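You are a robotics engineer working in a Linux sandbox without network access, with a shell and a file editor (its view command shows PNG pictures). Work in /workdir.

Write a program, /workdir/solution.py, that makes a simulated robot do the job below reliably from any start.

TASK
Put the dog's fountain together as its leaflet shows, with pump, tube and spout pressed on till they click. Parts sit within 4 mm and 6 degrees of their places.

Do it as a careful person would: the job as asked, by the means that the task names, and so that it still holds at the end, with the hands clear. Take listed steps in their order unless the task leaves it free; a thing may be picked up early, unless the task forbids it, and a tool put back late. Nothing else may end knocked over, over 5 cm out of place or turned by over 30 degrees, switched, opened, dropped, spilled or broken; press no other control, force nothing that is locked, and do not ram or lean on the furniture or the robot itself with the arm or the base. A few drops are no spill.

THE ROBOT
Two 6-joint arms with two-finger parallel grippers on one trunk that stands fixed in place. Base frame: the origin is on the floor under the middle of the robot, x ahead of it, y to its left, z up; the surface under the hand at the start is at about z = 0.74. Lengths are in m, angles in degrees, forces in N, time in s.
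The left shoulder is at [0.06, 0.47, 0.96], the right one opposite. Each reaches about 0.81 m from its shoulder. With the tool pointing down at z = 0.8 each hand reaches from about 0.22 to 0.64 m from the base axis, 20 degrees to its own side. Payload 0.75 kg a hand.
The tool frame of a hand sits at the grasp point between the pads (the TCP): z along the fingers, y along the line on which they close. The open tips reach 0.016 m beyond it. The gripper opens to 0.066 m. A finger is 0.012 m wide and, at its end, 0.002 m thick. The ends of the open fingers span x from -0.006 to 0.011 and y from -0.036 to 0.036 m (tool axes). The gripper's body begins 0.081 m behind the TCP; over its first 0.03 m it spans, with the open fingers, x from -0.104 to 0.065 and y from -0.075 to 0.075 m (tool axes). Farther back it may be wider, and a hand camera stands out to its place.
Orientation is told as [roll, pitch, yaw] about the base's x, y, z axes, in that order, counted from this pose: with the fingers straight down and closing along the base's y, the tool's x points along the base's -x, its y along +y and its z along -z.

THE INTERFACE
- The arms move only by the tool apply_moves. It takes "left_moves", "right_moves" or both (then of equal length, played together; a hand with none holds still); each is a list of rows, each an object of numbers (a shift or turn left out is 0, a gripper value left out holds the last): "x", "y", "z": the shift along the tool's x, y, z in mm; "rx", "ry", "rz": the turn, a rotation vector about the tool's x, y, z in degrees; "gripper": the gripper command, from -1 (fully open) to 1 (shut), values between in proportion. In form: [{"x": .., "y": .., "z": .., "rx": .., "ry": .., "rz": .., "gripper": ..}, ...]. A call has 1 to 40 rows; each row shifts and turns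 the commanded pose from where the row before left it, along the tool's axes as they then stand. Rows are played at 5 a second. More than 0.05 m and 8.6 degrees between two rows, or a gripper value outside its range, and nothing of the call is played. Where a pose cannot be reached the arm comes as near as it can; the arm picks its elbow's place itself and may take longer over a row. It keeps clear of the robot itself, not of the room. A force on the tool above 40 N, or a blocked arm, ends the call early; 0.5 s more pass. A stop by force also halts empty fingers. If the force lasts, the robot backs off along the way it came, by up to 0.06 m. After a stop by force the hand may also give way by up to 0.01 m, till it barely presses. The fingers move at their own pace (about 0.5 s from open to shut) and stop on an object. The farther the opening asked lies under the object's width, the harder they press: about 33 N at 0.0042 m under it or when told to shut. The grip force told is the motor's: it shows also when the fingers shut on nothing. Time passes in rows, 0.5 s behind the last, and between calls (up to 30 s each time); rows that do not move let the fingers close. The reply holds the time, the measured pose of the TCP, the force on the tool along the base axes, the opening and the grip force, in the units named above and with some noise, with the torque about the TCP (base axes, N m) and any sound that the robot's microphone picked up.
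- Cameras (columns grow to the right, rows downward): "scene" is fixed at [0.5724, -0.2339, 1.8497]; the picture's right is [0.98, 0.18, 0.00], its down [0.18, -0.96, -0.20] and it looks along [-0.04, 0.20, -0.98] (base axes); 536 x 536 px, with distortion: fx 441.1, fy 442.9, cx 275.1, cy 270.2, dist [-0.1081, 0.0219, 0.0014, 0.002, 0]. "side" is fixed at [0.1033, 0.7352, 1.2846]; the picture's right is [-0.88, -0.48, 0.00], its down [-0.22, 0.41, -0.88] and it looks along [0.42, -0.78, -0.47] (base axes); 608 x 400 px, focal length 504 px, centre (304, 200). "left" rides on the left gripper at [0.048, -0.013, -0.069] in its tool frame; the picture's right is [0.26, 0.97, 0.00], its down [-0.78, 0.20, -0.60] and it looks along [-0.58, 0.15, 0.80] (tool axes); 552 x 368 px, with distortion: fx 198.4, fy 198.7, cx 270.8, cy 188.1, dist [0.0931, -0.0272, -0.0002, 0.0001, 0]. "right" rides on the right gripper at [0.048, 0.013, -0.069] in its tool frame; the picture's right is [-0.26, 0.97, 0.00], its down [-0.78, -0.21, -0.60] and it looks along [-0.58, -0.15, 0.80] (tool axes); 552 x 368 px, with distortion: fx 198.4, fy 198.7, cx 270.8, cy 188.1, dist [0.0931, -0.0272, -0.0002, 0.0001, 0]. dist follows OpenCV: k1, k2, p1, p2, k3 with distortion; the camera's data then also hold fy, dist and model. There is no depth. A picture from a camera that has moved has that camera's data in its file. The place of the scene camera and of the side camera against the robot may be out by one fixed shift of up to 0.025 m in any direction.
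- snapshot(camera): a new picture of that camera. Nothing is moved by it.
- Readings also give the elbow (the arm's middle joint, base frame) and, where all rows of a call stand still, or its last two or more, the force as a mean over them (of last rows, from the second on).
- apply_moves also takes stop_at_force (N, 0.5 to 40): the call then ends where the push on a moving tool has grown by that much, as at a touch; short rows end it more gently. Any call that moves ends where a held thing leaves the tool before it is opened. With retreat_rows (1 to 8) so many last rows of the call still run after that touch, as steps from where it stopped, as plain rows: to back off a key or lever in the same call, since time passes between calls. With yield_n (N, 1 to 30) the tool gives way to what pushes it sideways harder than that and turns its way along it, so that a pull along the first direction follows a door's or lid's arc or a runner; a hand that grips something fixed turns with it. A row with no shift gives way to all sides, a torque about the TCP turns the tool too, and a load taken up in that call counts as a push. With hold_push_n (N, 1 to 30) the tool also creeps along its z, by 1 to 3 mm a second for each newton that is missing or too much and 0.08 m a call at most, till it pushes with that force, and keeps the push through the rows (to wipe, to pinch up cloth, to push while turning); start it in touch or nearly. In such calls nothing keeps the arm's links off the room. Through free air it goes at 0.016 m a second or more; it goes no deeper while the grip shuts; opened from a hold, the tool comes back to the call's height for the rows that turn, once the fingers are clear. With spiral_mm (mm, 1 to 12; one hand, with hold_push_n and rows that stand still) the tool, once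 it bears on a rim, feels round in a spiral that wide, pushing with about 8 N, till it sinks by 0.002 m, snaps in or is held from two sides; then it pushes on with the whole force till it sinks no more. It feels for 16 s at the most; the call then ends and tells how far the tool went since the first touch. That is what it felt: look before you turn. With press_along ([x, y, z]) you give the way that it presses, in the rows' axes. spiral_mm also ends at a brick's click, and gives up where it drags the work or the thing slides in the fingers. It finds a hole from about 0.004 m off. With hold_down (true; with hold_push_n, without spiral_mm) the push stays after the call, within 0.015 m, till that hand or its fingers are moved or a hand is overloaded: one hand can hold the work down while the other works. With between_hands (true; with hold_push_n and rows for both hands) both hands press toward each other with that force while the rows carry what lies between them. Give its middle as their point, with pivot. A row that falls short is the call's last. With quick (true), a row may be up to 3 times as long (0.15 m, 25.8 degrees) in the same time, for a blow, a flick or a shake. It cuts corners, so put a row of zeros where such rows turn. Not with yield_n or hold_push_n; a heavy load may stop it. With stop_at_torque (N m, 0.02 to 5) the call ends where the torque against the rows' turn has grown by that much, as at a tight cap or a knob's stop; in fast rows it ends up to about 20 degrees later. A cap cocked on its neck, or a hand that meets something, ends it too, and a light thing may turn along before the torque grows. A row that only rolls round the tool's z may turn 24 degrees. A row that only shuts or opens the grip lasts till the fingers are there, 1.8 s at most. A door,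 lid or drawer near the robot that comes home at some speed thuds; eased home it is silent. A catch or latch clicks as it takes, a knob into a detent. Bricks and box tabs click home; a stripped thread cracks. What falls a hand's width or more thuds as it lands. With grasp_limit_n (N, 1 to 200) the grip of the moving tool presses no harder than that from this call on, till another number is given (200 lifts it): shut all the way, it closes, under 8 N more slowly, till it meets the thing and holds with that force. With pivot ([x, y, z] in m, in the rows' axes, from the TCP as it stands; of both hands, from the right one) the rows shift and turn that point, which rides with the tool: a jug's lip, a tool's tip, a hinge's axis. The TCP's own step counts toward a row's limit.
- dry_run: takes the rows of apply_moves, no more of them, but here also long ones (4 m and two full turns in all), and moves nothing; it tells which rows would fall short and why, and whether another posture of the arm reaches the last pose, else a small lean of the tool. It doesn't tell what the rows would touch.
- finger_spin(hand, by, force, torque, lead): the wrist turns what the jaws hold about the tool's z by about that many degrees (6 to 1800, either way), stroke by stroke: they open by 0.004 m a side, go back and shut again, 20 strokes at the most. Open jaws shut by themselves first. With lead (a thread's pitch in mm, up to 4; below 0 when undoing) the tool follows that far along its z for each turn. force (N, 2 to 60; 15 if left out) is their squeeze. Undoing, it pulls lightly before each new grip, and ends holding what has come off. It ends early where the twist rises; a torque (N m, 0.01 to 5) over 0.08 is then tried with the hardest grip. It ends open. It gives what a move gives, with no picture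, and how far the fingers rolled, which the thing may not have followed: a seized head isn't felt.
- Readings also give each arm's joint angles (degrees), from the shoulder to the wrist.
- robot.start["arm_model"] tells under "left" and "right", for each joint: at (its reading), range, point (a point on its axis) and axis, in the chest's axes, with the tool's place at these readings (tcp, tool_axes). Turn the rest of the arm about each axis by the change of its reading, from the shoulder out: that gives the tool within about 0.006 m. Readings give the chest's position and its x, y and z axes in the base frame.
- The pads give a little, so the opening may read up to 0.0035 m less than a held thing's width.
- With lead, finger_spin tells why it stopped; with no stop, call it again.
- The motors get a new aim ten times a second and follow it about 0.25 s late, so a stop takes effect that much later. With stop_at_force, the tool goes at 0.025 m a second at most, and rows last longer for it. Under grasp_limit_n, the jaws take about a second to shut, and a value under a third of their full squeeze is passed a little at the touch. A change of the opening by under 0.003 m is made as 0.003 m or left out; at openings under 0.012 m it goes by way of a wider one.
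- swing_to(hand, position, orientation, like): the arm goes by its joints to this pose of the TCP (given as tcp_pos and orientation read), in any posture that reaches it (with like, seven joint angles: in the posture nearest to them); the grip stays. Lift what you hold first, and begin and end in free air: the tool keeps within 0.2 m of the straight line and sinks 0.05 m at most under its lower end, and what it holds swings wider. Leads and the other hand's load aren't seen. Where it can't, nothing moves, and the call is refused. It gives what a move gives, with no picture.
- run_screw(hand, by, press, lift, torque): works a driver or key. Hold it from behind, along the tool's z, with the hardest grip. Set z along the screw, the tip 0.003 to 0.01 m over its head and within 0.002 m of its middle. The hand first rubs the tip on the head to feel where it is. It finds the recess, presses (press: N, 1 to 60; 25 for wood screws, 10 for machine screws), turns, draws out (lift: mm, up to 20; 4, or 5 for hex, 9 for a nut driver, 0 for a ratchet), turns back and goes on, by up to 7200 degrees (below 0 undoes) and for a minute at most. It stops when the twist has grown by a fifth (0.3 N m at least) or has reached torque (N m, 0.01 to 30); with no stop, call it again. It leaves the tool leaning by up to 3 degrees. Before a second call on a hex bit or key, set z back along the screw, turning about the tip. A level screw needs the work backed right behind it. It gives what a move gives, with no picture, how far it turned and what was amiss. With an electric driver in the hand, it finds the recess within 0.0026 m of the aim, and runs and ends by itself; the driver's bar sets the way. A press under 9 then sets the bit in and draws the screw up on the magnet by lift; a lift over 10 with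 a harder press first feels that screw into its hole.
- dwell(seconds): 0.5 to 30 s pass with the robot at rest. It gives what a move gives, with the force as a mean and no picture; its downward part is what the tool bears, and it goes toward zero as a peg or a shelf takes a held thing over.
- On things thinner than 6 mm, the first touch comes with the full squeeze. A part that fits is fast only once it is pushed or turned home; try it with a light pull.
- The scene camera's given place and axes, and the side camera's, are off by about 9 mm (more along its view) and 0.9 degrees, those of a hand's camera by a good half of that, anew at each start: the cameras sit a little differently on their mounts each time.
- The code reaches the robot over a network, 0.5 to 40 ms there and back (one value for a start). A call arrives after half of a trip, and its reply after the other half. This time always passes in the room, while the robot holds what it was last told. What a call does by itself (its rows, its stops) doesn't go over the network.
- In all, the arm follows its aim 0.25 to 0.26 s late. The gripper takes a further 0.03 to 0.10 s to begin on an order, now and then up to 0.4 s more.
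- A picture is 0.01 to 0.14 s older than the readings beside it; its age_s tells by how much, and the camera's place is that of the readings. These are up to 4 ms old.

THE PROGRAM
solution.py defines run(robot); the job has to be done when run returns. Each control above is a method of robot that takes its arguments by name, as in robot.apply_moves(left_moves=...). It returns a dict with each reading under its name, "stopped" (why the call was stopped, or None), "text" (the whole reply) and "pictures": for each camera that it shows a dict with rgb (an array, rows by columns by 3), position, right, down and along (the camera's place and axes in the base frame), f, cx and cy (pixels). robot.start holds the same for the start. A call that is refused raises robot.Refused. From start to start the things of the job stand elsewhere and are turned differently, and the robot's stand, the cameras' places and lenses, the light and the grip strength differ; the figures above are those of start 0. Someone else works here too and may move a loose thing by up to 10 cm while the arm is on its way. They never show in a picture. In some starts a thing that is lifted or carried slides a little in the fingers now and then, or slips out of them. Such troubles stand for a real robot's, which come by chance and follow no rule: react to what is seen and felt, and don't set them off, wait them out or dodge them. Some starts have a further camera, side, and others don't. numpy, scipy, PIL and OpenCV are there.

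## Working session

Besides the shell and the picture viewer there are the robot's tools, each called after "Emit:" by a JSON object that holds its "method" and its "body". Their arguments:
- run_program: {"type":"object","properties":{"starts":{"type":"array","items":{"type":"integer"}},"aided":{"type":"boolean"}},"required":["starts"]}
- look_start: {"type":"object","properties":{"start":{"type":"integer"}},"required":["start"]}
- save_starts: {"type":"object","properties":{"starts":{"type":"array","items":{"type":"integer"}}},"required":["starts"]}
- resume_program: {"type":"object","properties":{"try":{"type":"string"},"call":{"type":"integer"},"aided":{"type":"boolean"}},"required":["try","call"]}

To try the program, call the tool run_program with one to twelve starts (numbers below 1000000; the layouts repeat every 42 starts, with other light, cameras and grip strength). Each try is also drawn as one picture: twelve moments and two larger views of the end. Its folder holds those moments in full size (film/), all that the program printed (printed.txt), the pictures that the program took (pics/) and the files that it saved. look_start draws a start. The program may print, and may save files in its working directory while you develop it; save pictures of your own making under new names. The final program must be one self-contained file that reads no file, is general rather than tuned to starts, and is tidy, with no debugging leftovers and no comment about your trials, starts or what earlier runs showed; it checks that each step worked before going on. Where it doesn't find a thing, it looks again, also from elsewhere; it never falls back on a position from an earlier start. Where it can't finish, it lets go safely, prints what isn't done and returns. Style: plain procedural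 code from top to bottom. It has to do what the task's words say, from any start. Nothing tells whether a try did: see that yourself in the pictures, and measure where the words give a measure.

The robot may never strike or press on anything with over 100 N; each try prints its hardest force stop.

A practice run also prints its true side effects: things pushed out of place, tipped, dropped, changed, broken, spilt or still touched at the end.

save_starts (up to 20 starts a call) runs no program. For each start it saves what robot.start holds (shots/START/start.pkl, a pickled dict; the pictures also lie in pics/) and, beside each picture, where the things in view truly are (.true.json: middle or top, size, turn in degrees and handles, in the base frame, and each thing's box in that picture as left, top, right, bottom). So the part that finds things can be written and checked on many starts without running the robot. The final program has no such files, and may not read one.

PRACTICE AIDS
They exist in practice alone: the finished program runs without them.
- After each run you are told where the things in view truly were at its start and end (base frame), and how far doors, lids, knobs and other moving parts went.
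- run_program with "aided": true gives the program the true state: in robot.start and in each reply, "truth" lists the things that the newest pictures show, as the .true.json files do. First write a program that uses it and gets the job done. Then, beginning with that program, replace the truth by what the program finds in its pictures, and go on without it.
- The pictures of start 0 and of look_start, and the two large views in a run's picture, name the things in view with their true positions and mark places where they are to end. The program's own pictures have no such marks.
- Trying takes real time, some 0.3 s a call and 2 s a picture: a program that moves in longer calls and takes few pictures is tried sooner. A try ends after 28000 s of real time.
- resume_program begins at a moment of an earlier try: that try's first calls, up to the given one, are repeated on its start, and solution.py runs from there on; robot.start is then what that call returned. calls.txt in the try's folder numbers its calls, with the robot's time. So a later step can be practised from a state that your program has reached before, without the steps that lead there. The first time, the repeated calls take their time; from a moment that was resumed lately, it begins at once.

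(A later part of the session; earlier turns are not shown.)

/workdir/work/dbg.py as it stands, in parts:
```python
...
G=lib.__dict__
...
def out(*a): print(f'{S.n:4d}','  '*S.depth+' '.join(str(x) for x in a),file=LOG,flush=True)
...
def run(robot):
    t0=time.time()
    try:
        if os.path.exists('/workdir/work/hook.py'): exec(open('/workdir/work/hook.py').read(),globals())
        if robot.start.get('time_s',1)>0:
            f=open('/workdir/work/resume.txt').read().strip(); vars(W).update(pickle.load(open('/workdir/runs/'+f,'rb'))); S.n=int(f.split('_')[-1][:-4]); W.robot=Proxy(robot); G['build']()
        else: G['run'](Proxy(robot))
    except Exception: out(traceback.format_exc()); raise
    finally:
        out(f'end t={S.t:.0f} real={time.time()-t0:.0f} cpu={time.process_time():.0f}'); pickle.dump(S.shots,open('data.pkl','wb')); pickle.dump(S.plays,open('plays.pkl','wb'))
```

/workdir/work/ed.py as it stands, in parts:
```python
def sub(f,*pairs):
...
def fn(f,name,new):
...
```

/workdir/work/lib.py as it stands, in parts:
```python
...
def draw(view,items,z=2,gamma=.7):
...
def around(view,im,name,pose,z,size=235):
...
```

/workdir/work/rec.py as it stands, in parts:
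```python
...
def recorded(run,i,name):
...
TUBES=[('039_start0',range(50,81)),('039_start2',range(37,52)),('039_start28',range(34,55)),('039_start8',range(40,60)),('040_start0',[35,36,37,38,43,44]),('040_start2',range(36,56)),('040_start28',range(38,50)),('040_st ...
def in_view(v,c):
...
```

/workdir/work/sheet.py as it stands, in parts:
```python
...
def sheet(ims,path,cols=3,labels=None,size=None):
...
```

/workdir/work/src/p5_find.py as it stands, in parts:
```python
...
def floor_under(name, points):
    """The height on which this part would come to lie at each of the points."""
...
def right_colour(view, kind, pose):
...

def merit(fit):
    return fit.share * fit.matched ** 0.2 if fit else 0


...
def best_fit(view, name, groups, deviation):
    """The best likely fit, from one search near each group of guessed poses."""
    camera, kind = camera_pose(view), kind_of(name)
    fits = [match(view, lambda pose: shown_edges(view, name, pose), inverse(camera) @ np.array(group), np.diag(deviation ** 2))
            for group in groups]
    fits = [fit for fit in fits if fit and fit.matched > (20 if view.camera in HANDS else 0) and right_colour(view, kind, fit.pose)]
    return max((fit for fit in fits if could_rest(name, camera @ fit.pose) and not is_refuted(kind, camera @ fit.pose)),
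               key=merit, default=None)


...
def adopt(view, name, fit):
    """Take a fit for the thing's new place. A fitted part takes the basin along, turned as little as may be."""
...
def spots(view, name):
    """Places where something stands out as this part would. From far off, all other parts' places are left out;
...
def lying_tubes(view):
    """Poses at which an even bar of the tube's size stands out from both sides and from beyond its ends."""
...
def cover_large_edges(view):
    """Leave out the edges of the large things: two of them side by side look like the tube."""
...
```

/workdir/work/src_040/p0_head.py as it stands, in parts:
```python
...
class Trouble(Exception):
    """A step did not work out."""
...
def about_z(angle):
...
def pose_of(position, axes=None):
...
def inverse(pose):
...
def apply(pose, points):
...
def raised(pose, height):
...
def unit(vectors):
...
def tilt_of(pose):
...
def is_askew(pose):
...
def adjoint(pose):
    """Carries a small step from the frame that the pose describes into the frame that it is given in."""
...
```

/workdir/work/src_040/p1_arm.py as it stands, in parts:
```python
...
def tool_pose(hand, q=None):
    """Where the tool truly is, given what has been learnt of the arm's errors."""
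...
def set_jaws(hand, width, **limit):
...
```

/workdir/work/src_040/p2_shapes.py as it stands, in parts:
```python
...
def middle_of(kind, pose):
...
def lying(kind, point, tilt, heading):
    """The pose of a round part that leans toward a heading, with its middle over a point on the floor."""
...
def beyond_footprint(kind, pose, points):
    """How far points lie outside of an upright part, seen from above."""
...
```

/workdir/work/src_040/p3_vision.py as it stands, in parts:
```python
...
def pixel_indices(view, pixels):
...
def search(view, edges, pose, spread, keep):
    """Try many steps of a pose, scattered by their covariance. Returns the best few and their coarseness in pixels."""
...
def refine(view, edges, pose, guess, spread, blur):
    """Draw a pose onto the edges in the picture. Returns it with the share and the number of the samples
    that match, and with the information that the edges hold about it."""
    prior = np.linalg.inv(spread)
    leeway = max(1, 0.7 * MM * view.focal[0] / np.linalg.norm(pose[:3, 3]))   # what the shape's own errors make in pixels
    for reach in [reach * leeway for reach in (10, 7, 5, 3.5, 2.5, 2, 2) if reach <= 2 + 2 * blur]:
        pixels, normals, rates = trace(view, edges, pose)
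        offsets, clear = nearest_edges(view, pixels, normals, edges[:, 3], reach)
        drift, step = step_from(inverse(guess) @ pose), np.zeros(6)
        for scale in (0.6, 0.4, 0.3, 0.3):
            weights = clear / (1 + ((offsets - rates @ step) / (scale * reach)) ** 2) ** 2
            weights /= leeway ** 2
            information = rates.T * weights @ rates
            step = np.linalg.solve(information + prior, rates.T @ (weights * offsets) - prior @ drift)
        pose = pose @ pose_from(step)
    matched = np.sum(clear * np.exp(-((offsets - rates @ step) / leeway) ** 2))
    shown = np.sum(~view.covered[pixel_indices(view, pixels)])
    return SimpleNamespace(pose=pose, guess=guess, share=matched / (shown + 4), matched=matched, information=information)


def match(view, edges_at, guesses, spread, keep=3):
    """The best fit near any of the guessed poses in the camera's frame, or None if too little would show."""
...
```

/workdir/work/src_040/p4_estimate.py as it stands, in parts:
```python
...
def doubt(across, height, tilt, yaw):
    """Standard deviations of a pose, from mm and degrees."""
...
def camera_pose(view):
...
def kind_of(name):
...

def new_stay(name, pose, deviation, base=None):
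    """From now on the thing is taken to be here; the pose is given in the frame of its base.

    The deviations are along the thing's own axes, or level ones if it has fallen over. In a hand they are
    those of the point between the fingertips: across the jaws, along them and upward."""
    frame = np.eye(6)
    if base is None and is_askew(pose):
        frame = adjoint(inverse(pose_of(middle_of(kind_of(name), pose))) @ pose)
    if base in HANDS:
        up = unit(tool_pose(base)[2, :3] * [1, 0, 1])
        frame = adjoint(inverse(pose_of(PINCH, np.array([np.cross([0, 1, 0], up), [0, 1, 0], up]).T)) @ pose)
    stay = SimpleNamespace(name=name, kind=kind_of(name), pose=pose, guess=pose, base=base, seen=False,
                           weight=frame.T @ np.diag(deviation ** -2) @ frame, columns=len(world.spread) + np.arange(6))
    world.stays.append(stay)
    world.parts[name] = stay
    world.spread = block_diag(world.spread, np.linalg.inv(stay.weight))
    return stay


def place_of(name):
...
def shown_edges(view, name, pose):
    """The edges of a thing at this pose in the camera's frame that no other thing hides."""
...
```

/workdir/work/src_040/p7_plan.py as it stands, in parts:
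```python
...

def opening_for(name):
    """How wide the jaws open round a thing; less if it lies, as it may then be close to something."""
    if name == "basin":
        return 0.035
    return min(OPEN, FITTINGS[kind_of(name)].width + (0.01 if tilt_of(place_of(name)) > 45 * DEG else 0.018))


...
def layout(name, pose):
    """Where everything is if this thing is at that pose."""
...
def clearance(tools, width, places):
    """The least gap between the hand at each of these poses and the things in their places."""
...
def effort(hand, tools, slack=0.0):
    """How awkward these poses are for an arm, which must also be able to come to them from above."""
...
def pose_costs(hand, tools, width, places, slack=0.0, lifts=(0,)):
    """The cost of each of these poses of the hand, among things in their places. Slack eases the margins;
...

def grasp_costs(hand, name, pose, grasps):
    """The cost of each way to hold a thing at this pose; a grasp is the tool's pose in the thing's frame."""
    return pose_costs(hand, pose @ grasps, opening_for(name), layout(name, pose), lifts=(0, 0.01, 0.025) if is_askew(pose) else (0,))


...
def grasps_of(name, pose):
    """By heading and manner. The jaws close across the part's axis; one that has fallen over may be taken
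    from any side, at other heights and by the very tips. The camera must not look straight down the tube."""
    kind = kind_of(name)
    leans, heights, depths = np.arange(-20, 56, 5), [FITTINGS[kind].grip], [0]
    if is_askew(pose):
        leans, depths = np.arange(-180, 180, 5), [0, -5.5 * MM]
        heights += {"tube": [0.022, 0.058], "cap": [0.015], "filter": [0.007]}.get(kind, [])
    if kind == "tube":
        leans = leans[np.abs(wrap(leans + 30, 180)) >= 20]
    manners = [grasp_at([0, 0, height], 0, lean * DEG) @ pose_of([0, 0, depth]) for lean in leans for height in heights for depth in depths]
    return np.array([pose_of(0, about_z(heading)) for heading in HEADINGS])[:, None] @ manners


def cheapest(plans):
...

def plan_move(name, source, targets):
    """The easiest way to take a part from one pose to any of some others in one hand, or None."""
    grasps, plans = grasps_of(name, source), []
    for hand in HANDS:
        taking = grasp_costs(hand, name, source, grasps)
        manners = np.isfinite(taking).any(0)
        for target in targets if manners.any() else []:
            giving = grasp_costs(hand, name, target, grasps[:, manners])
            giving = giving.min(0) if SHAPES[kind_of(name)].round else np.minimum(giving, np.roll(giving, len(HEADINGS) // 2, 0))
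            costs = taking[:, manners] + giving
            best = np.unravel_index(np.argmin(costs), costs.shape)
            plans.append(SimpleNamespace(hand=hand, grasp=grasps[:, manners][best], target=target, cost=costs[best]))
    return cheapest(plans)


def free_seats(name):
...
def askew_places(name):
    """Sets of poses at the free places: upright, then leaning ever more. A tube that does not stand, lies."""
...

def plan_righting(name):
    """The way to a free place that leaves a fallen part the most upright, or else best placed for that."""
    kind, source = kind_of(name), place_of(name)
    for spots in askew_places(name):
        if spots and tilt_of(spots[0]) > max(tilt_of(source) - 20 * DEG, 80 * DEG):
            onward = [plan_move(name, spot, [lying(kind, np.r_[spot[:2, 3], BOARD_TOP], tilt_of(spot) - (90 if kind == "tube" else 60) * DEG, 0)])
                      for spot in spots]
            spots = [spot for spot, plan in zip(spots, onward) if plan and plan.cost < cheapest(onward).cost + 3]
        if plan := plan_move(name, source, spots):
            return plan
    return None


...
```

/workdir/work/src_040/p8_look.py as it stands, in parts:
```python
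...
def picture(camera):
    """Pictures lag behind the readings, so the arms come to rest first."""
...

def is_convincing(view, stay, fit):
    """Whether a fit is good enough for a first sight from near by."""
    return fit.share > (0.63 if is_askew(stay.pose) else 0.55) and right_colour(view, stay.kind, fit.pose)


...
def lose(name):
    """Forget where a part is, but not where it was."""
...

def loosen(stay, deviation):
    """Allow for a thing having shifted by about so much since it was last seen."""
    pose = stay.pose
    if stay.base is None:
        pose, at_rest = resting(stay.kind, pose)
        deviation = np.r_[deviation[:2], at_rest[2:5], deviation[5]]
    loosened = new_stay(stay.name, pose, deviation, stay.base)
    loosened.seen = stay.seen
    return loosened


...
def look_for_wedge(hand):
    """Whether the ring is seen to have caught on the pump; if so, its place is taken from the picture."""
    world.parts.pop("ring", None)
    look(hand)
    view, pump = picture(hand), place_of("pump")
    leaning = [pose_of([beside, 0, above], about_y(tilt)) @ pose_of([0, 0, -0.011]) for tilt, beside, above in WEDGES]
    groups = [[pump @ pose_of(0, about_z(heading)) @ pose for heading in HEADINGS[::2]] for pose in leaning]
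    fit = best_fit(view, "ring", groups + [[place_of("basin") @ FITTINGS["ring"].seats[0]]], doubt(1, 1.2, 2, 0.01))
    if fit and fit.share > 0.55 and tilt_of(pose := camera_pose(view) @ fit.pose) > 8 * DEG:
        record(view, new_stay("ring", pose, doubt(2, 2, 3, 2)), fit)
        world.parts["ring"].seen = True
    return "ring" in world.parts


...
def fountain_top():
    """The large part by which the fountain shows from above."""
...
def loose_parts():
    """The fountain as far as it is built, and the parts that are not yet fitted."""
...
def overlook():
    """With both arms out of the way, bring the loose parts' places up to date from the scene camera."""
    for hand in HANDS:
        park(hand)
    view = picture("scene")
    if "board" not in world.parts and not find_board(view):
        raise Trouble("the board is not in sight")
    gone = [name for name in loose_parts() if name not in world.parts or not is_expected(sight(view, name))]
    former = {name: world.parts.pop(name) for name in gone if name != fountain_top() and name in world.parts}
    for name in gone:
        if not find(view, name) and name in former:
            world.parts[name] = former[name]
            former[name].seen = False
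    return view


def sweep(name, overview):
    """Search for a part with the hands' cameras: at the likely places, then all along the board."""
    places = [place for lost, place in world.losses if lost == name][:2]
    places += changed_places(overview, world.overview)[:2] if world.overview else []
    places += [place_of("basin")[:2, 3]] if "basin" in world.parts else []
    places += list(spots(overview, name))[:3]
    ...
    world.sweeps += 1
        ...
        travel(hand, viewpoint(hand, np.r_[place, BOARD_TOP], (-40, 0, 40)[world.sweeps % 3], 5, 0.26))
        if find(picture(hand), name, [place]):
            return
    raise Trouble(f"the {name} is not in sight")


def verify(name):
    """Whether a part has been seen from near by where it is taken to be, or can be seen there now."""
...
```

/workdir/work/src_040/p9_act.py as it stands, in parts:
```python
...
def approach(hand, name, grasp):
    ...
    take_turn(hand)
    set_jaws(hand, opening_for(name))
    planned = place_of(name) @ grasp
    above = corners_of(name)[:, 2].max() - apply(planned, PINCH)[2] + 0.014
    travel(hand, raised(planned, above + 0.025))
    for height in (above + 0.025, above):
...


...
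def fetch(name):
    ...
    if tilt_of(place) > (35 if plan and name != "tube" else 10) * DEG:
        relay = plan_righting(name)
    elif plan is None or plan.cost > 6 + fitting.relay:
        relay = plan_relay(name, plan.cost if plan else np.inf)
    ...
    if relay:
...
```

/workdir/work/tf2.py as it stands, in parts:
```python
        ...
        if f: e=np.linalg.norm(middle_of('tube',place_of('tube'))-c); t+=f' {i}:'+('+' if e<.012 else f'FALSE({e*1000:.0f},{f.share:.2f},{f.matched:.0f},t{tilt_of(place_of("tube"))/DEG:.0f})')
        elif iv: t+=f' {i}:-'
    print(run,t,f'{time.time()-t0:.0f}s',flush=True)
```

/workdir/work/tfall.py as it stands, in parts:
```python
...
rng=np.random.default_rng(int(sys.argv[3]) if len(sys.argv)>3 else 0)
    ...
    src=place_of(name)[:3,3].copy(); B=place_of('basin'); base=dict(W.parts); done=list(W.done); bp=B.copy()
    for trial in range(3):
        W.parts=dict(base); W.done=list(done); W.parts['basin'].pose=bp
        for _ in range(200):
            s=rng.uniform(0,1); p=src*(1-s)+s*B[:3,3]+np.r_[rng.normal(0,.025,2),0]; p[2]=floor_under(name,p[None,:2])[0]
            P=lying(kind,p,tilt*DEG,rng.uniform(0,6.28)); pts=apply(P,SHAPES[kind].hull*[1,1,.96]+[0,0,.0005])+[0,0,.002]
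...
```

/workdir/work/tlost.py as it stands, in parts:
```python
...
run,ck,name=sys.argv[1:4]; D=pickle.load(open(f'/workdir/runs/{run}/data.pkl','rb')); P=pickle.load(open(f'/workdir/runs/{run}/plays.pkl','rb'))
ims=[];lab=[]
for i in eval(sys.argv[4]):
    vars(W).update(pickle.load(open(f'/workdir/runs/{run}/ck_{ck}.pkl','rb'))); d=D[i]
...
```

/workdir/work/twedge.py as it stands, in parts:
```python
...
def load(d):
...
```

```bash
cd /workdir/work && export OMP_NUM_THREADS=1 OPENBLAS_NUM_THREADS=1 && python3 - <<'E'
from ed import *
sub('p4','''def new_stay(name, pose, deviation, base=None):''','''def spread_of(kind, pose, deviation):
    """The covariance of a loose thing's pose, from deviations along its own axes, or level ones if it is askew."""
    frame = adjoint(inverse(pose) @ pose_of(middle_of(kind, pose))) if is_askew(pose) else np.eye(6)
    return frame * deviation ** 2 @ frame.T


def new_stay(name, pose, deviation, base=None):''',
'''    The deviations are along the thing's own axes, or level ones if it has fallen over. In a hand they are
    those of the point between the fingertips: across the jaws, along them and upward."""
    frame = np.eye(6)
    if base is None and is_askew(pose):
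        frame = adjoint(inverse(pose_of(middle_of(kind_of(name), pose))) @ pose)
    if base in HANDS:
        up = unit(tool_pose(base)[2, :3] * [1, 0, 1])
        frame = adjoint(inverse(pose_of(PINCH, np.array([np.cross([0, 1, 0], up), [0, 1, 0], up]).T)) @ pose)
    stay = SimpleNamespace(name=name, kind=kind_of(name), pose=pose, guess=pose, base=base, seen=False,
                           weight=frame.T @ np.diag(deviation ** -2) @ frame, columns=len(world.spread) + np.arange(6))
    world.stays.append(stay)
    world.parts[name] = stay
    world.spread = block_diag(world.spread, np.linalg.inv(stay.weight))''',
'''    In a hand the deviations are those of the point between the fingertips: across the jaws, along them and upward."""
    spread = spread_of(kind_of(name), pose, deviation)
    if base in HANDS:
        up = unit(tool_pose(base)[2, :3] * [1, 0, 1])
        frame = adjoint(inverse(pose) @ pose_of(PINCH, np.array([np.cross([0, 1, 0], up), [0, 1, 0], up]).T))
        spread = frame * deviation ** 2 @ frame.T
    stay = SimpleNamespace(name=name, kind=kind_of(name), pose=pose, guess=pose, base=base, seen=False,
                           weight=np.linalg.inv(spread), columns=len(world.spread) + np.arange(6))
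    world.stays.append(stay)
    world.parts[name] = stay
    world.spread = block_diag(world.spread, spread)''')
sub('p5','''inverse(camera) @ np.array(group), np.diag(deviation ** 2))
            for group in groups]''','''inverse(camera) @ np.array(group), spread_of(kind, group[0], deviation))
            for group in groups]''')
fn('p5','find','''def find_askew(view, name, points, groups):
    """The best fits of a part that has fallen over near one of the points: on a floor, and against something."""
    kind = kind_of(name)
    if not SHAPES[kind].round:
        return [best_fit(view, name, groups, doubt(6, 8, 6, 4))]
    fallen, propped = ([[lying(kind, point, tilt * DEG, heading) for heading in HEADINGS[::2]] for point in points for tilt in tilts]
                       for tilts in (FALLEN[kind], PROPPED[kind]))
    if kind == "tube":
        fallen = fallen[:1] + [[pose] for pose in lying_tubes(view)]
        cover_large_edges(view)
    return [best_fit(view, name, fallen, doubt(7, 1.5, 1.5, 6)), best_fit(view, name, propped, doubt(8, 6, 7, 6))]


def find(view, name, hints=()):
    """Search the whole picture for a part: upright, and from near by also in its seat or fallen over."""
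    kind, near = kind_of(name), view.camera in HANDS
    form, places = SHAPES[kind], np.array([*hints, *spots(view, name)]).reshape(-1, 2)
    points = np.c_[places, floor_under(name, places)]
    yaws = [0] if form.round else np.arange(0, 180, 12) * DEG
    groups = [[pose_of(point, about_z(yaw)) for yaw in yaws] for point in points]
    if near and name in ORDER and name not in world.done and FITTINGS[kind].mate in ("basin", *world.done):
        groups += [[place_of("basin") @ seat] for seat in free_seats(name)]
    fit = best_fit(view, name, groups, doubt(8 if kind == "basin" else 6, 3, 0.5, 0.01 if form.round else 4))
    if near and not (fit and fit.share > 0.75):
        for askew in find_askew(view, name, points, groups):
            if merit(askew) > 1.08 * merit(fit) and askew.share > 0.62 and askew.matched > 28:
                fit = askew
    if fit and fit.share > (0.55 if near else 0.45):
        adopt(view, name, fit)
        return fit
''')
sub('p8','doubt(1, 1.2, 2, 0.01)','doubt(1, 1.2, 2, 3)')
s=open('tf2.py').read()
s=s.replace("rng=np","ims=[];lab=[]\nrng=np").replace("        elif iv: t+=f' {i}:-'","""        elif iv: t+=f' {i}:-'
        if f and e>.03 or iv and not f: ims.append(draw(v,[(shown_edges(v,'tube',f.pose),f.pose,None)] if f else [],2)); lab.append(f'{run[2:3]}_{run[9:]} #{i}')""")
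s+="pickle.dump((ims,lab),open(f'ims{sys.argv[1]}.pkl','wb'))\n"
open('tf2.py','w').write(s)
E
(timeout 560 python3 tf2.py 0 > o1.txt 2>&1 &); timeout 560 python3 tf2.py 1 > o2.txt 2>&1; sleep 20; cat o1.txt o2.txt
```

```text
039_start0  50:+ 52:+ 53:+ 54:+ 55:+ 65:- 68:- 71:- 74:- 77:- 80:- 215s
039_start28  35:+ 36:+ 37:+ 38:+ 39:+ 40:+ 41:+ 42:+ 43:+ 44:+ 45:+ 47:+ 102s
040_start0  36:+ 37:- 38:+ 43:+ 36s
040_start28  39:- 40:FALSE(92,0.64,40,t42) 41:+ 44:FALSE(29,0.76,54,t77) 45:+ 48:FALSE(29,0.73,52,t76) 49:+ 85s
039_start0  38:FALSE(253,0.74,29,t58) 39:- 40:- 41:- 43:FALSE(266,0.69,50,t61) 44:- 50s
039_start2  37:+ 38:+ 39:+ 40:+ 41:+ 42:+ 43:+ 44:+ 45:- 46:- 47:+ 49:+ 50:- 51:+ 131s
039_start8  43:FALSE(156,0.71,46,t48) 44:FALSE(29,0.83,36,t69) 45:FALSE(262,0.71,30,t89) 46:FALSE(12,0.81,41,t90) 47:- 49:FALSE(12,0.72,45,t90) 50:FALSE(12,0.70,34,t90) 51:FALSE(17,0.64,34,t59) 92s
040_start2  37:- 38:- 39:FALSE(19,0.86,38,t62) 40:FALSE(250,0.75,44,t52) 41:+ 42:- 43:+ 44:FALSE(253,0.72,28,t57) 45:FALSE(366,0.74,44,t61) 47:FALSE(399,0.64,37,t90) 48:FALSE(385,0.83,37,t38) 49:FALSE(18,0.73,37,t58) 50:FALSE(41,0.72,49,t1) 51:FALSE(14,0.63,39,t60) 138s
```

```bash
cd /workdir/work && python3 - <<'E'
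import pickle
from sheet import sheet
I=[];L=[]
for k in (0,1):
    try: a,b=pickle.load(open(f'ims{k}.pkl','rb')); I+=a;L+=b
    except Exception as e: print(e)
print(L)
keep=[i for i,l in enumerate(L) if l in('9_0 #65','0_28 #39','0_28 #40','9_0 #38','9_0 #39','9_0 #43','9_8 #43','9_8 #45','0_2 #40','0_2 #45','0_2 #47','0_2 #48','0_0 #37')]
sheet([I[i] for i in keep],'a.png',3,[L[i] for i in keep],(480,320))
E
```

```text
[Errno 2] No such file or directory: 'ims1.pkl'
['9_0 #65', '9_0 #68', '9_0 #71', '9_0 #74', '9_0 #77', '9_0 #80', '0_0 #37', '0_28 #39', '0_28 #40', '9_0 #38', '9_0 #39', '9_0 #40', '9_0 #41', '9_0 #43', '9_0 #44']
```

View /workdir/work/a.png

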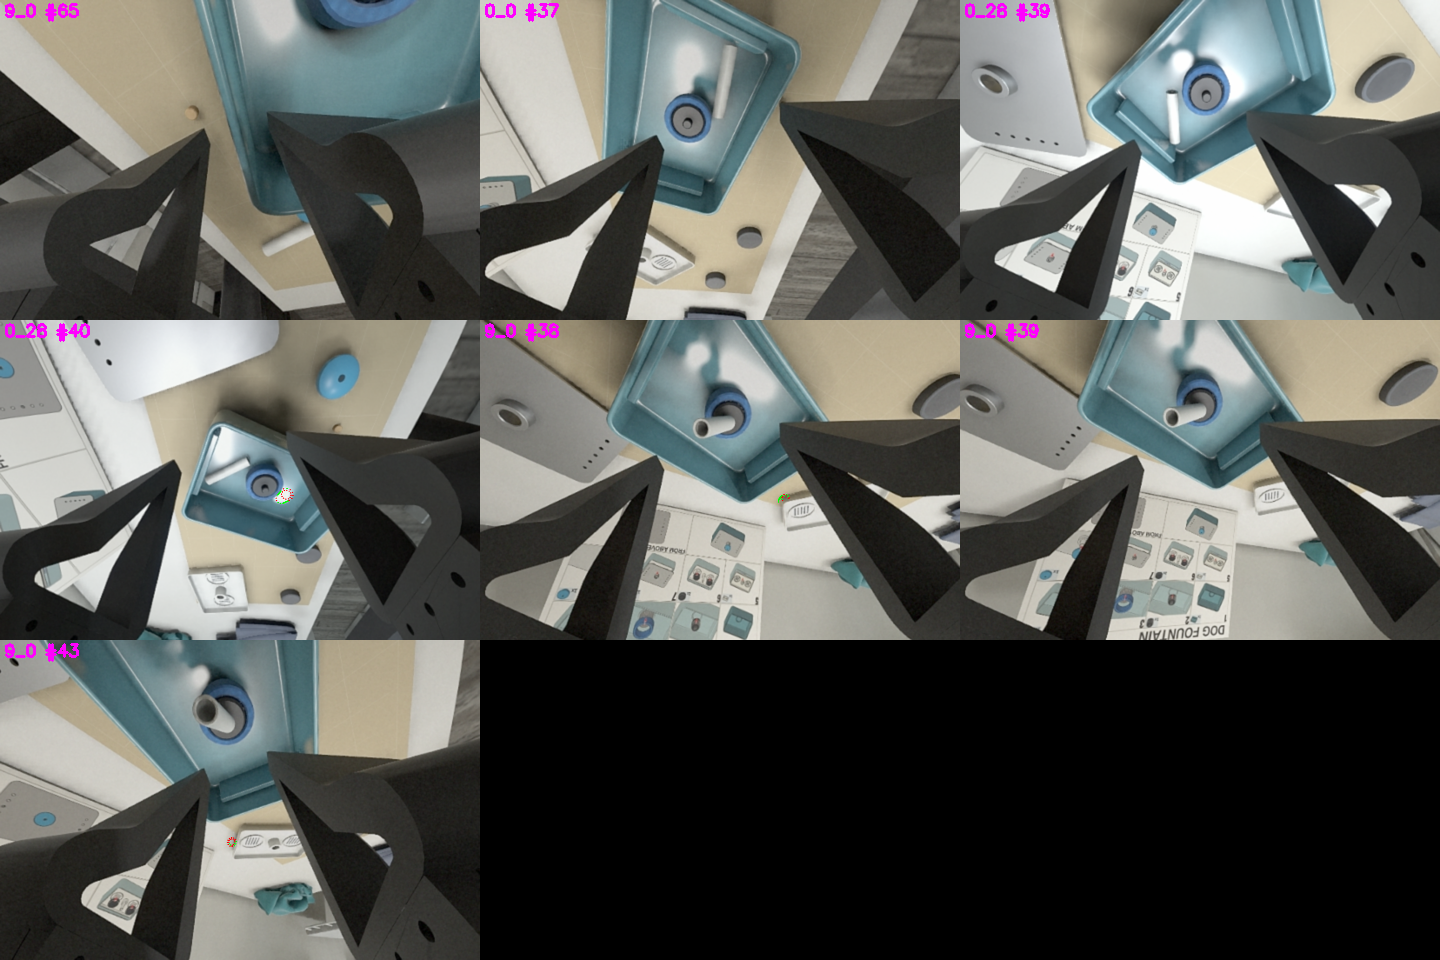

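```bash
cd /workdir/work && export OMP_NUM_THREADS=1 OPENBLAS_NUM_THREADS=1 && cat > t.py <<'E'
from rec import *
ims=[];lab=[]
for run,i in [('040_start0',37),('040_start28',39),('040_start28',40),('040_start28',44),('040_start2',39),('040_start2',42),('040_start2',49),('040_start2',51),('039_start8',43),('039_start8',44),('039_start8',47),('040_start8',48)]:
    v,T=recorded(run,i,'tube'); c=np.array(T[0]['centre']); cands=sorted(lying_tubes(v),key=lambda p:np.linalg.norm(middle_of('tube',p)-c)); cover_large_edges(v); p=cands[0]
    f=match(v,lambda pose:shown_edges(v,'tube',pose),[inverse(camera_pose(v))@p],spread_of('tube',p,doubt(7,1.5,1.5,6)))
    P=f.pose if f else inverse(camera_pose(v))@p
    ims.append(around(v,draw(v,[(shown_edges(v,'tube',P),P,None)],5,1),'tube',P,5)); lab.append(f'{run[9:]}#{i} '+(f'{f.share:.2f}/{f.matched:.0f} {int(right_colour(v,"tube",P))} e{np.linalg.norm(middle_of("tube",camera_pose(v)@P)-c)*1000:.0f}' if f else ''))
sheet(ims,'a.png',6,lab,(235,235))
E
python3 t.py
```

```text
(no output)
```

View /workdir/work/a.png

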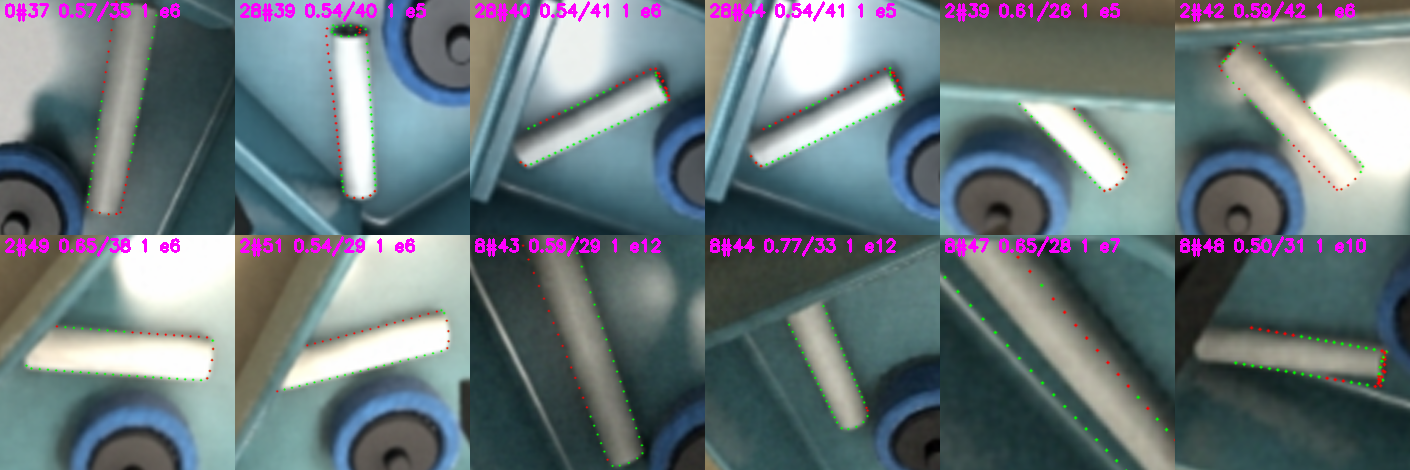

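```bash
cd /workdir/work && export OMP_NUM_THREADS=1 OPENBLAS_NUM_THREADS=1 && cat > t.py <<'E'
from rec import *
tones=[ANY,[0,-1,1],[-.15,-1,1],[-.3,-1,1],[0,-1,0]]; R=[]
for run,idx in TUBES[3:]:
  for i in idx:
    v,T=recorded(run,i,'tube')
    if v.camera=='scene' or not T or not in_view(v,c:=np.array(T[0]['centre'])) or beyond_footprint('basin',place_of('basin'),c)>0: continue
    cands=sorted(lying_tubes(v),key=lambda p:np.linalg.norm(middle_of('tube',p)-c)); p=cands[0]
    if np.linalg.norm(middle_of('tube',p)-c)>.025: continue
    cover_large_edges(v); r=[]
    for t in tones:
        def E(pose):
            e=shown_edges(v,'tube',pose); e[~e[:,3].any(1),3]=t; return e
        f=match(v,E,[inverse(camera_pose(v))@p],spread_of('tube',p,doubt(7,1.5,1.5,6)))
        r.append((f.share*100,np.linalg.norm((middle_of('tube',camera_pose(v)@f.pose)-c))*1000) if f else (0,0))
    R.append(r)
R=np.array(R); np.set_printoptions(precision=0); print(R[...,0].T.astype(int)); print(np.median(R,0).round(1).tolist())
E
python3 t.py
```

```text
[[58 76 80 65 72 70 50 69 56 72 45 64 61 77 55 64 53 53 54 75 54 75 52 76 50 50 47 56 47 47]
 [82 89 52 69 78 82 73 58 74 60 27 45 63 76 69 78 75 71 54 41 52 41 55 39 67 82 74 69 70 65]
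 [80 89 43 68 80 84 63 53 73 60 26 56 74 80 65 79 75 65 47 44 46 45 47 43 66 75 70 67 65 65]
 [77 87 36 63 79 82 55 51 68 59 26 56 75 80 59 76 71 60 45 43 44 46 41 42 59 70 67 65 57 49]
 [78 88 50 62 74 78 74 58 71 60 27 32 51 71 67 69 65 71 55 34 55 34 58 34 68 81 73 63 70 65]]
[[57.8, 7.0], [69.5, 8.5], [65.3, 8.9], [59.3, 8.9], [65.3, 8.4]]
```

```bash
cd /workdir/work && export OMP_NUM_THREADS=1 OPENBLAS_NUM_THREADS=1 && python3 - <<'E'
from ed import *
sub('p3','''    matched = np.sum(clear * np.exp(-((offsets - rates @ step) / leeway) ** 2))
    shown = np.sum(~view.covered[pixel_indices(view, pixels)])
    return SimpleNamespace(pose=pose, guess=guess, share=matched / (shown + 4), matched=matched, information=information)''',
'''    hits = clear * np.exp(-((offsets - rates @ step) / leeway) ** 2)
    shown = np.sum(~view.covered[pixel_indices(view, pixels)])
    return SimpleNamespace(pose=pose, share=hits.sum() / (shown + 4), matched=hits.sum(), information=information,
                           extent=4 * len(np.unique(pixels[hits > 0.5] // 4, axis=0)))''',
'''Returns it with the share and the number of the samples
    that match, and with the information that the edges hold about it."""''','''Returns it with the share and the number of the samples
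    that match, their extent in pixels, and the information that the edges hold about it."""''')
fn('p8','is_convincing','')
sub('p8','is_convincing(view, stay, fit)','is_convincing(view, stay.kind, fit)')
sub('p5','''def merit(fit):''','''def is_convincing(view, kind, fit):
    """Whether a fit is good enough for a first sight from near by. The shaded side of a lying tube matches poorly."""
    pose = camera_pose(view) @ fit.pose
    if not is_askew(pose):
        return fit.share > 0.55 and right_colour(view, kind, fit.pose)
    least = 0.5 if kind == "tube" and abs(pose[2, 2]) < 0.12 else 0.62
    return fit.share > least and fit.extent > 75 and right_colour(view, kind, fit.pose)


def merit(fit):''',
'''    return fit.share * fit.matched ** 0.2 if fit else 0''','''    return fit.share * fit.matched ** 0.2 if fit else 0''',
'''merit(askew) > 1.08 * merit(fit) and askew.share > 0.62 and askew.matched > 28:''','''merit(askew) > 1.08 * merit(fit) and is_convincing(view, kind, askew):''',
'''    if fit and fit.share > (0.55 if near else 0.45):''','''    if fit and (is_convincing(view, kind, fit) if near else fit.share > 0.45):''',
'''    fits = [fit for fit in fits if fit and fit.matched > (20 if view.camera in HANDS else 0) and right_colour(view, kind, fit.pose)]''',
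'''    fits = [fit for fit in fits if fit and (fit.extent > 55 or view.camera not in HANDS) and right_colour(view, kind, fit.pose)]''',
'''for point in points for tilt in tilts]''','''for point in points[:7] for tilt in tilts]''')
s=open('tf2.py').read().replace("e<.012","e<.015").replace("{f.matched:.0f}","{f.extent:.0f}"); open('tf2.py','w').write(s)
E
grep -n "\.guess" src/*.py | grep -v "stay.guess"; (timeout 570 python3 tf2.py 0 > o1.txt 2>&1 &); timeout 570 python3 tf2.py 1 > o2.txt 2>&1; sleep 5; cat o1.txt o2.txt
```

```text
039_start0  50:+ 52:+ 53:+ 54:+ 55:+ 60:+ 61:FALSE(199,0.76,84,t90) 62:FALSE(207,0.67,88,t54) 65:- 68:- 71:- 74:- 77:- 80:- 155s
039_start28  35:+ 36:+ 37:+ 38:+ 39:+ 40:+ 41:+ 42:+ 43:+ 44:+ 45:+ 47:+ 74s
040_start0  36:+ 37:+ 38:+ 43:+ 23s
040_start28  39:+ 40:+ 41:+ 44:FALSE(29,0.76,144,t77) 45:+ 48:FALSE(29,0.73,152,t76) 49:+ 52s
039_start0  38:- 39:- 40:- 41:- 43:- 44:- 33s
039_start2  37:+ 38:+ 39:+ 40:+ 41:+ 42:+ 43:+ 44:+ 45:- 46:- 47:+ 49:+ 50:- 51:+ 89s
039_start8  41:FALSE(157,0.51,96,t90) 43:+ 44:FALSE(29,0.83,88,t69) 45:FALSE(262,0.71,84,t89) 46:+ 47:+ 48:FALSE(305,0.63,76,t90) 49:+ 50:+ 51:FALSE(230,0.60,76,t90) 73s
040_start2  37:- 38:FALSE(19,0.64,80,t90) 39:+ 40:+ 41:+ 42:+ 43:+ 44:FALSE(46,0.79,92,t90) 46:FALSE(333,0.57,104,t90) 47:FALSE(399,0.64,100,t90) 48:FALSE(296,0.52,92,t90) 49:FALSE(18,0.73,116,t58) 50:- 51:FALSE(47,0.73,88,t90) 92s
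040_start8  44:FALSE(175,0.76,84,t90) 45:FALSE(257,0.54,84,t90) 46:FALSE(203,0.62,64,t0) 47:FALSE(247,0.66,84,t42) 48:+ 49:+ 51:FALSE(240,0.66,96,t60) 53:FALSE(173,0.77,88,t90) 54:FALSE(268,0.52,88,t90) 56:FALSE(246,0.65,76,t42) 57:FALSE(132,0.58,56,t1) 58:FALSE(136,0.58,76,t0) 61:+ 62:FALSE(242,0.69,76,t90) 63:- 64:- 135s
```

```bash
cd /workdir/work && export OMP_NUM_THREADS=1 OPENBLAS_NUM_THREADS=1 && python3 - <<'E'
from ed import *
sub('p5','''    least = 0.5 if kind == "tube" and abs(pose[2, 2]) < 0.12 else 0.62
    return fit.share > least and fit.extent > 75 and right_colour(view, kind, fit.pose)''','''    least = 0.5 if kind == "tube" and abs(pose[2, 2]) < 0.12 else 0.62
    return fit.share > least and fit.extent > (100 if kind == "tube" else 70) and right_colour(view, kind, fit.pose)''')
E
cat > t.py <<'E'
from rec import *
import lib; G=lib.__dict__
for run,i in [('040_start28',40),('040_start2',41),('040_start8',49),('039_start8',49)]:
    v,T=recorded(run,i,'tube'); find(v,'tube',[np.array(T[0]['centre'][:2])]); P=place_of('tube'); L=inverse(place_of('basin'))@P
    print(run,apply(L,[[0,0,0],[0,0,.076]]).ravel()*1000,place_of('basin')[:2,3]*1000)
    of=G['opening_for']; g=grasps_of('tube',P)
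    def report(tag):
        o=''
        for h in HANDS:
            tools=P@g; e=effort(h,tools); ok=np.isfinite(e); gap=np.min([clearance(raised(tools[ok],l),G['opening_for']('tube'),{k:p for k,p in layout('tube',P).items() if k not in skip}) for l in(0,.01,.025)],0) if ok.any() else np.array([-1])
            o+=f' {h[0]}: reach {ok.sum()} best gap {gap.max()*1000:.1f} n>1.5 {(gap>.0015).sum()} n>0 {(gap>0).sum()};'
        print('  ',tag,o,flush=True)
    skip=(); report('as is'); skip=('tube',); report('w/o tube'); skip=('ring',); report('no ring'); skip=('tube','ring'); report('w/o tube, ring'); skip=('tube','ring','corners'); report('w/o corners')
    G['opening_for']=lambda n:.021; skip=('tube',); report('21mm'); G['opening_for']=of
E
python3 t.py
```

```text
Traceback (most recent call last):
  File "/workdir/work/t.py", line 4, in <module>
    v,T=recorded(run,i,'tube'); find(v,'tube',[np.array(T[0]['centre'][:2])]); P=place_of('tube'); L=inverse(place_of('basin'))@P
                                                                                 ~~~~~~~~^^^^^^^^
  File "/workdir/work/src/p4_estimate.py", line 59, in place_of
    stay = world.parts[name]
           ~~~~~~~~~~~^^^^^^
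KeyError: 'tube'
```

```bash
cd /workdir/work && export OMP_NUM_THREADS=1 OPENBLAS_NUM_THREADS=1 && python3 - <<'E'
from ed import *
sub('p5','fit.extent > (100 if kind == "tube" else 70)','fit.extent > 75')
E
python3 t.py
```

```text
040_start28 [ 83.4  37.5  13.9  36.6 -22.5  13.9] [481.4 -55.4]
   as is  l: reach 62 best gap -2.3 n>1.5 0 n>0 0; r: reach 513 best gap 1.3 n>1.5 0 n>0 2;
   w/o tube  l: reach 62 best gap -2.3 n>1.5 0 n>0 0; r: reach 513 best gap 1.3 n>1.5 0 n>0 2;
   no ring  l: reach 62 best gap -2.3 n>1.5 0 n>0 0; r: reach 513 best gap 1.3 n>1.5 0 n>0 3;
   w/o tube, ring  l: reach 62 best gap -2.3 n>1.5 0 n>0 0; r: reach 513 best gap 1.3 n>1.5 0 n>0 3;
   w/o corners  l: reach 62 best gap -2.3 n>1.5 0 n>0 0; r: reach 513 best gap 1.3 n>1.5 0 n>0 3;
   21mm  l: reach 62 best gap -2.8 n>1.5 0 n>0 0; r: reach 513 best gap 1.6 n>1.5 1 n>0 4;
040_start2 [-1.  63.  13.8 51.1  7.7 13.8] [ 580.4 -223.9]
   as is  l: reach 0 best gap -1000.0 n>1.5 0 n>0 0; r: reach 900 best gap -1.3 n>1.5 0 n>0 0;
   w/o tube  l: reach 0 best gap -1000.0 n>1.5 0 n>0 0; r: reach 900 best gap -1.3 n>1.5 0 n>0 0;
   no ring  l: reach 0 best gap -1000.0 n>1.5 0 n>0 0; r: reach 900 best gap 0.8 n>1.5 0 n>0 2;
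   w/o tube, ring  l: reach 0 best gap -1000.0 n>1.5 0 n>0 0; r: reach 900 best gap 0.8 n>1.5 0 n>0 2;
   w/o corners  l: reach 0 best gap -1000.0 n>1.5 0 n>0 0; r: reach 900 best gap 0.8 n>1.5 0 n>0 2;
   21mm  l: reach 0 best gap -1000.0 n>1.5 0 n>0 0; r: reach 900 best gap -1.4 n>1.5 0 n>0 0;
040_start8 [ 33.2  46.   14.  107.2  63.3  14.1] [517.8  74.6]
   as is  l: reach 732 best gap -1.0 n>1.5 0 n>0 0; r: reach 534 best gap -1.8 n>1.5 0 n>0 0;
   w/o tube  l: reach 732 best gap -1.0 n>1.5 0 n>0 0; r: reach 534 best gap -1.8 n>1.5 0 n>0 0;
   no ring  l: reach 732 best gap -1.0 n>1.5 0 n>0 0; r: reach 534 best gap -1.8 n>1.5 0 n>0 0;
   w/o tube, ring  l: reach 732 best gap -1.0 n>1.5 0 n>0 0; r: reach 534 best gap -1.8 n>1.5 0 n>0 0;
   w/o corners  l: reach 732 best gap -1.0 n>1.5 0 n>0 0; r: reach 534 best gap -1.8 n>1.5 0 n>0 0;
   21mm  l: reach 732 best gap 0.5 n>1.5 0 n>0 3; r: reach 534 best gap -1.5 n>1.5 0 n>0 0;
039_start8 [88.8 33.8 14.1 12.9 36.8 14. ] [517.   70.5]
   as is  l: reach 642 best gap 3.0 n>1.5 15 n>0 21; r: reach 438 best gap -2.0 n>1.5 0 n>0 0;
   w/o tube  l: reach 642 best gap 3.0 n>1.5 15 n>0 21; r: reach 438 best gap -2.0 n>1.5 0 n>0 0;
   no ring  l: reach 642 best gap 3.0 n>1.5 18 n>0 28; r: reach 438 best gap -2.0 n>1.5 0 n>0 0;
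   w/o tube, ring  l: reach 642 best gap 3.0 n>1.5 18 n>0 28; r: reach 438 best gap -2.0 n>1.5 0 n>0 0;
   w/o corners  l: reach 642 best gap 3.0 n>1.5 18 n>0 28; r: reach 438 best gap -2.0 n>1.5 0 n>0 0;
   21mm  l: reach 642 best gap 3.5 n>1.5 18 n>0 23; r: reach 438 best gap -1.8 n>1.5 0 n>0 0;
```

```bash
cd /workdir/work && export OMP_NUM_THREADS=1 OPENBLAS_NUM_THREADS=1 && python3 - <<'E'
from ed import *
sub('p8','''        if not find(view, name) and name in former:''','''        if name in former and is_askew(former[name].pose) or not find(view, name) and name in former:''',
'''def loosen(stay, deviation):''','''def refute(name):
    """What was taken for this part is something else."""
    world.refuted.append((kind_of(name), place_of(name)))
    lose(name)


def loosen(stay, deviation):''',
'''        if find(picture(hand), name, [place]):
            return
    raise Trouble(f"the {name} is not in sight")''','''        if find(picture(hand), name, [place]):
            return True
    return False''')
fn('p8','survey','''def locate(name, overview):
    """Whether a part can be made sure of, where it is taken to be or else after a search."""
    for _ in range(7):
        if verify(name):
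            return True
        if name in world.parts and name != fountain_top():
            refute(name)
        if not sweep(name, overview):
            break
    return False


def survey():
    """Make sure of where the loose parts are: found from above and seen from near by."""
    view = overlook()
    missing = next((name for name in loose_parts() if not locate(name, view)), None)
    world.refuted.clear()
    if missing:
        raise Trouble(f"the {missing} is not in sight")
    world.overview = view
''')
sub('p9','''        set_jaws(hand, opening_for(name))
        world.parts[name].seen = False
        world.shunned.append(tool_pose(hand))
''','''        empty = world.arms[hand].width < 1.5 * MM
        set_jaws(hand, opening_for(name))
        world.parts[name].seen = False
        world.shunned.append(tool_pose(hand))
        if empty and is_askew(place_of(name)):
            refute(name)
''',
'''        relay = plan_righting(name)
''','''        relay = plan_righting(name, 0) or plan_righting(name, 8 * MM)
''')
sub('p7','''def grasp_costs(hand, name, pose, grasps):''','''def grasp_costs(hand, name, pose, grasps, slack=0.0):''',
'''    return pose_costs(hand, pose @ grasps, opening_for(name), layout(name, pose), lifts=(0, 0.01, 0.025) if is_askew(pose) else (0,))''',
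'''    return pose_costs(hand, pose @ grasps, opening_for(name), layout(name, pose), slack, (0, 0.01, 0.025) if is_askew(pose) else (0,))''',
'''def plan_move(name, source, targets):''','''def plan_move(name, source, targets, slack=0.0):''',
'''        taking = grasp_costs(hand, name, source, grasps)
        manners''','''        taking = grasp_costs(hand, name, source, grasps, slack)
        manners''',
'''{"tube": [0.022, 0.058],''','''{"tube": [0.012, 0.027, 0.054, 0.064],''')
fn('p7','plan_righting','''def plan_righting(name, slack):
    """The way to a free place that leaves a fallen part the most upright, or else best placed for that."""
    kind, source = kind_of(name), place_of(name)
    if not any(np.isfinite(grasp_costs(hand, name, source, grasps_of(name, source), slack)).any() for hand in HANDS):
        return None
    for spots in askew_places(name):
        if spots and tilt_of(spots[0]) > max(tilt_of(source) - 20 * DEG, 80 * DEG):
            onward = [plan_move(name, spot, [lying(kind, np.r_[spot[:2, 3], BOARD_TOP], tilt_of(spot) - (90 if kind == "tube" else 60) * DEG, 0)])
                      for spot in spots]
            spots = [spot for spot, plan in zip(spots, onward) if plan and plan.cost < cheapest(onward).cost + 3]
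        if plan := plan_move(name, source, spots, slack):
            return plan
    return None
''')
sub('tfall.py','for trial in range(3)','for trial in range(int(sys.argv[4]) if len(sys.argv)>4 else 3)','s=rng.uniform(0,1)','s=rng.uniform(.6,1.2)')
E
(timeout 560 python3 tfall.py tube "[(0,90),(2,90),(8,90),(28,90)]" 1 > o1.txt 2>&1 &) ; timeout 560 python3 tfall.py pump "[(0,90),(17,145),(25,90),(5,90)]" 1 > o2.txt 2>&1; sleep 5; cat o1.txt o2.txt
```

```text
0 t90 [46, -17] IN REL:tur90[34, -9]t90 REL:tul55[35, 1]t0 tu:r5/0 42s
0 t90 [55, -6] IN REL:pur-95[35, -3]t45 >r[50, -11]r0 REL:pur25[36, 1]t0 pu:r5/0 6s
0 t90 [55, -3] IN REL:pur-105[35, -3]t60 >r[50, -11]r0 REL:pur30[36, 2]t0 pu:r5/0 5s
0 t90 [55, -5] IN REL:pur-80[35, -3]t30 >r[50, -11]r0 pu:r15/1 4s
17 t145 [44, -6]  >r[54, -16]r45 REL:pur145[41, -3]t90 REL:pur55[33, -7]t0 pu:r5/0 6s
17 t145 [43, -12]  >r[54, -16]r30 REL:pul-95[38, -4]t45 REL:pur30[35, -1]t0 pu:r5/0 6s
17 t145 [45, -11]  REL:pur-90[40, -12]t45 >r[54, -13]r0 REL:pur30[36, -2]t0 pu:r5/0 6s
25 t90 [60, -8] IN REL:pur-45[41, -46]t0 >r[54, -14]r0 pu:r10/0 3s
25 t90 [61, -14] IN REL:pur100[44, -26]t45 >r[53, -13]r0 REL:pur30[35, 2]t0 pu:r10/0 6s
25 t90 [55, -5] IN REL:pur55[36, -23]t0 >r[54, -14]r0 pu:r10/0 2s
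5 t90 [46, 14]  >l[40, 1]r15 REL:pul-45[43, 38]t0 pu:l5/0 3s
5 t90 [56, 4] IN REL:pul-95[30, 0]t45 >l[48, 6]r0 REL:pul25[30, 6]t0 pu:l10/0 6s
5 t90 [52, 6] IN REL:pul70[29, 5]t15 >l[44, -2]r15 pu:l15/1 3s
```

```bash
cd /workdir/work && sleep 420; cat o1.txt
```

```text
0 t90 [46, -17] IN REL:tur90[34, -9]t90 REL:tul55[35, 1]t0 tu:r5/0 42s
0 t90 [46, -7] IN REL:tur105[34, -1]t90 REL:tul55[35, -22]t0 tu:r5/0 44s
0 t90 [50, -4] IN REL:tur-55[35, -22]t0 tu:r5/0 4s
2 t90 [53, -18] IN REL:tur-50[47, -34]t0 tu:r10/0 4s
2 t90 [59, -17] IN REL:tur-90[51, -5]t90 REL:tur-55[41, -14]t0 tu:r10/0 32s
2 t90 [53, -23] IN REL:tur-55[39, -30]t0 tu:r10/0 5s
8 t90 [47, 3] IN REL:tul90[34, 2]t90 REL:tur50[33, 22]t0 tu:l15/1 48s
8 t90 [54, 3] IN REL:tul-85[38, 2]t90 REL:tul-55[33, 22]t0 tu:l15/1 43s
8 t90 [44, 5] IN REL:tul90[34, 2]t90 REL:tur50[33, 22]t0 tu:l15/1 51s
28 t90 [45, -12] IN REL:tur-105[35, -23]t90 REL:tur-55[35, -36]t0 tu:r10/0 44s
28 t90 [46, -13] IN REL:tur90[33, -2]t90 REL:tul50[35, 1]t0 tu:r10/0 54s
28 t90 [44, -12] IN REL:tul-50[35, 1]t0 tu:r10/0 4s
```

```bash
cd /workdir/work && python3 - <<'E'
from ed import *
sub('p9','''        relay = plan_righting(name, 0) or plan_righting(name, 8 * MM)
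''','''        relay = plan_righting(name, 0) or plan_righting(name, 4 * MM) or plan_righting(name, 8 * MM)
''')
sub('dbg.py','''    except Exception: out(''','''    except StopAsyncIteration: out('>> practice ends early')
    except Exception: out(''')
E
cat >> hook_drop.py <<'E'
_last=max(_drops,key=ORDER.index); _conf=G['confirm']; _tr=[0]
def conf(h,n,s):
    _conf(h,n,s)
    if n==_last: raise StopAsyncIteration
G['confirm']=conf
_sw=G['sweep']
def sw(n,v):
    r=_sw(n,v); _tr[0]+=not r
    if _tr[0]>1: raise StopAsyncIteration
    return r
G['sweep']=sw
E
cp hook_drop.py hook.py; echo "lambda k:[('tube','tray'),('tube','plate')][k%2]" > drops.txt; python3 -c "import lib"
```

```text
(no output)
```

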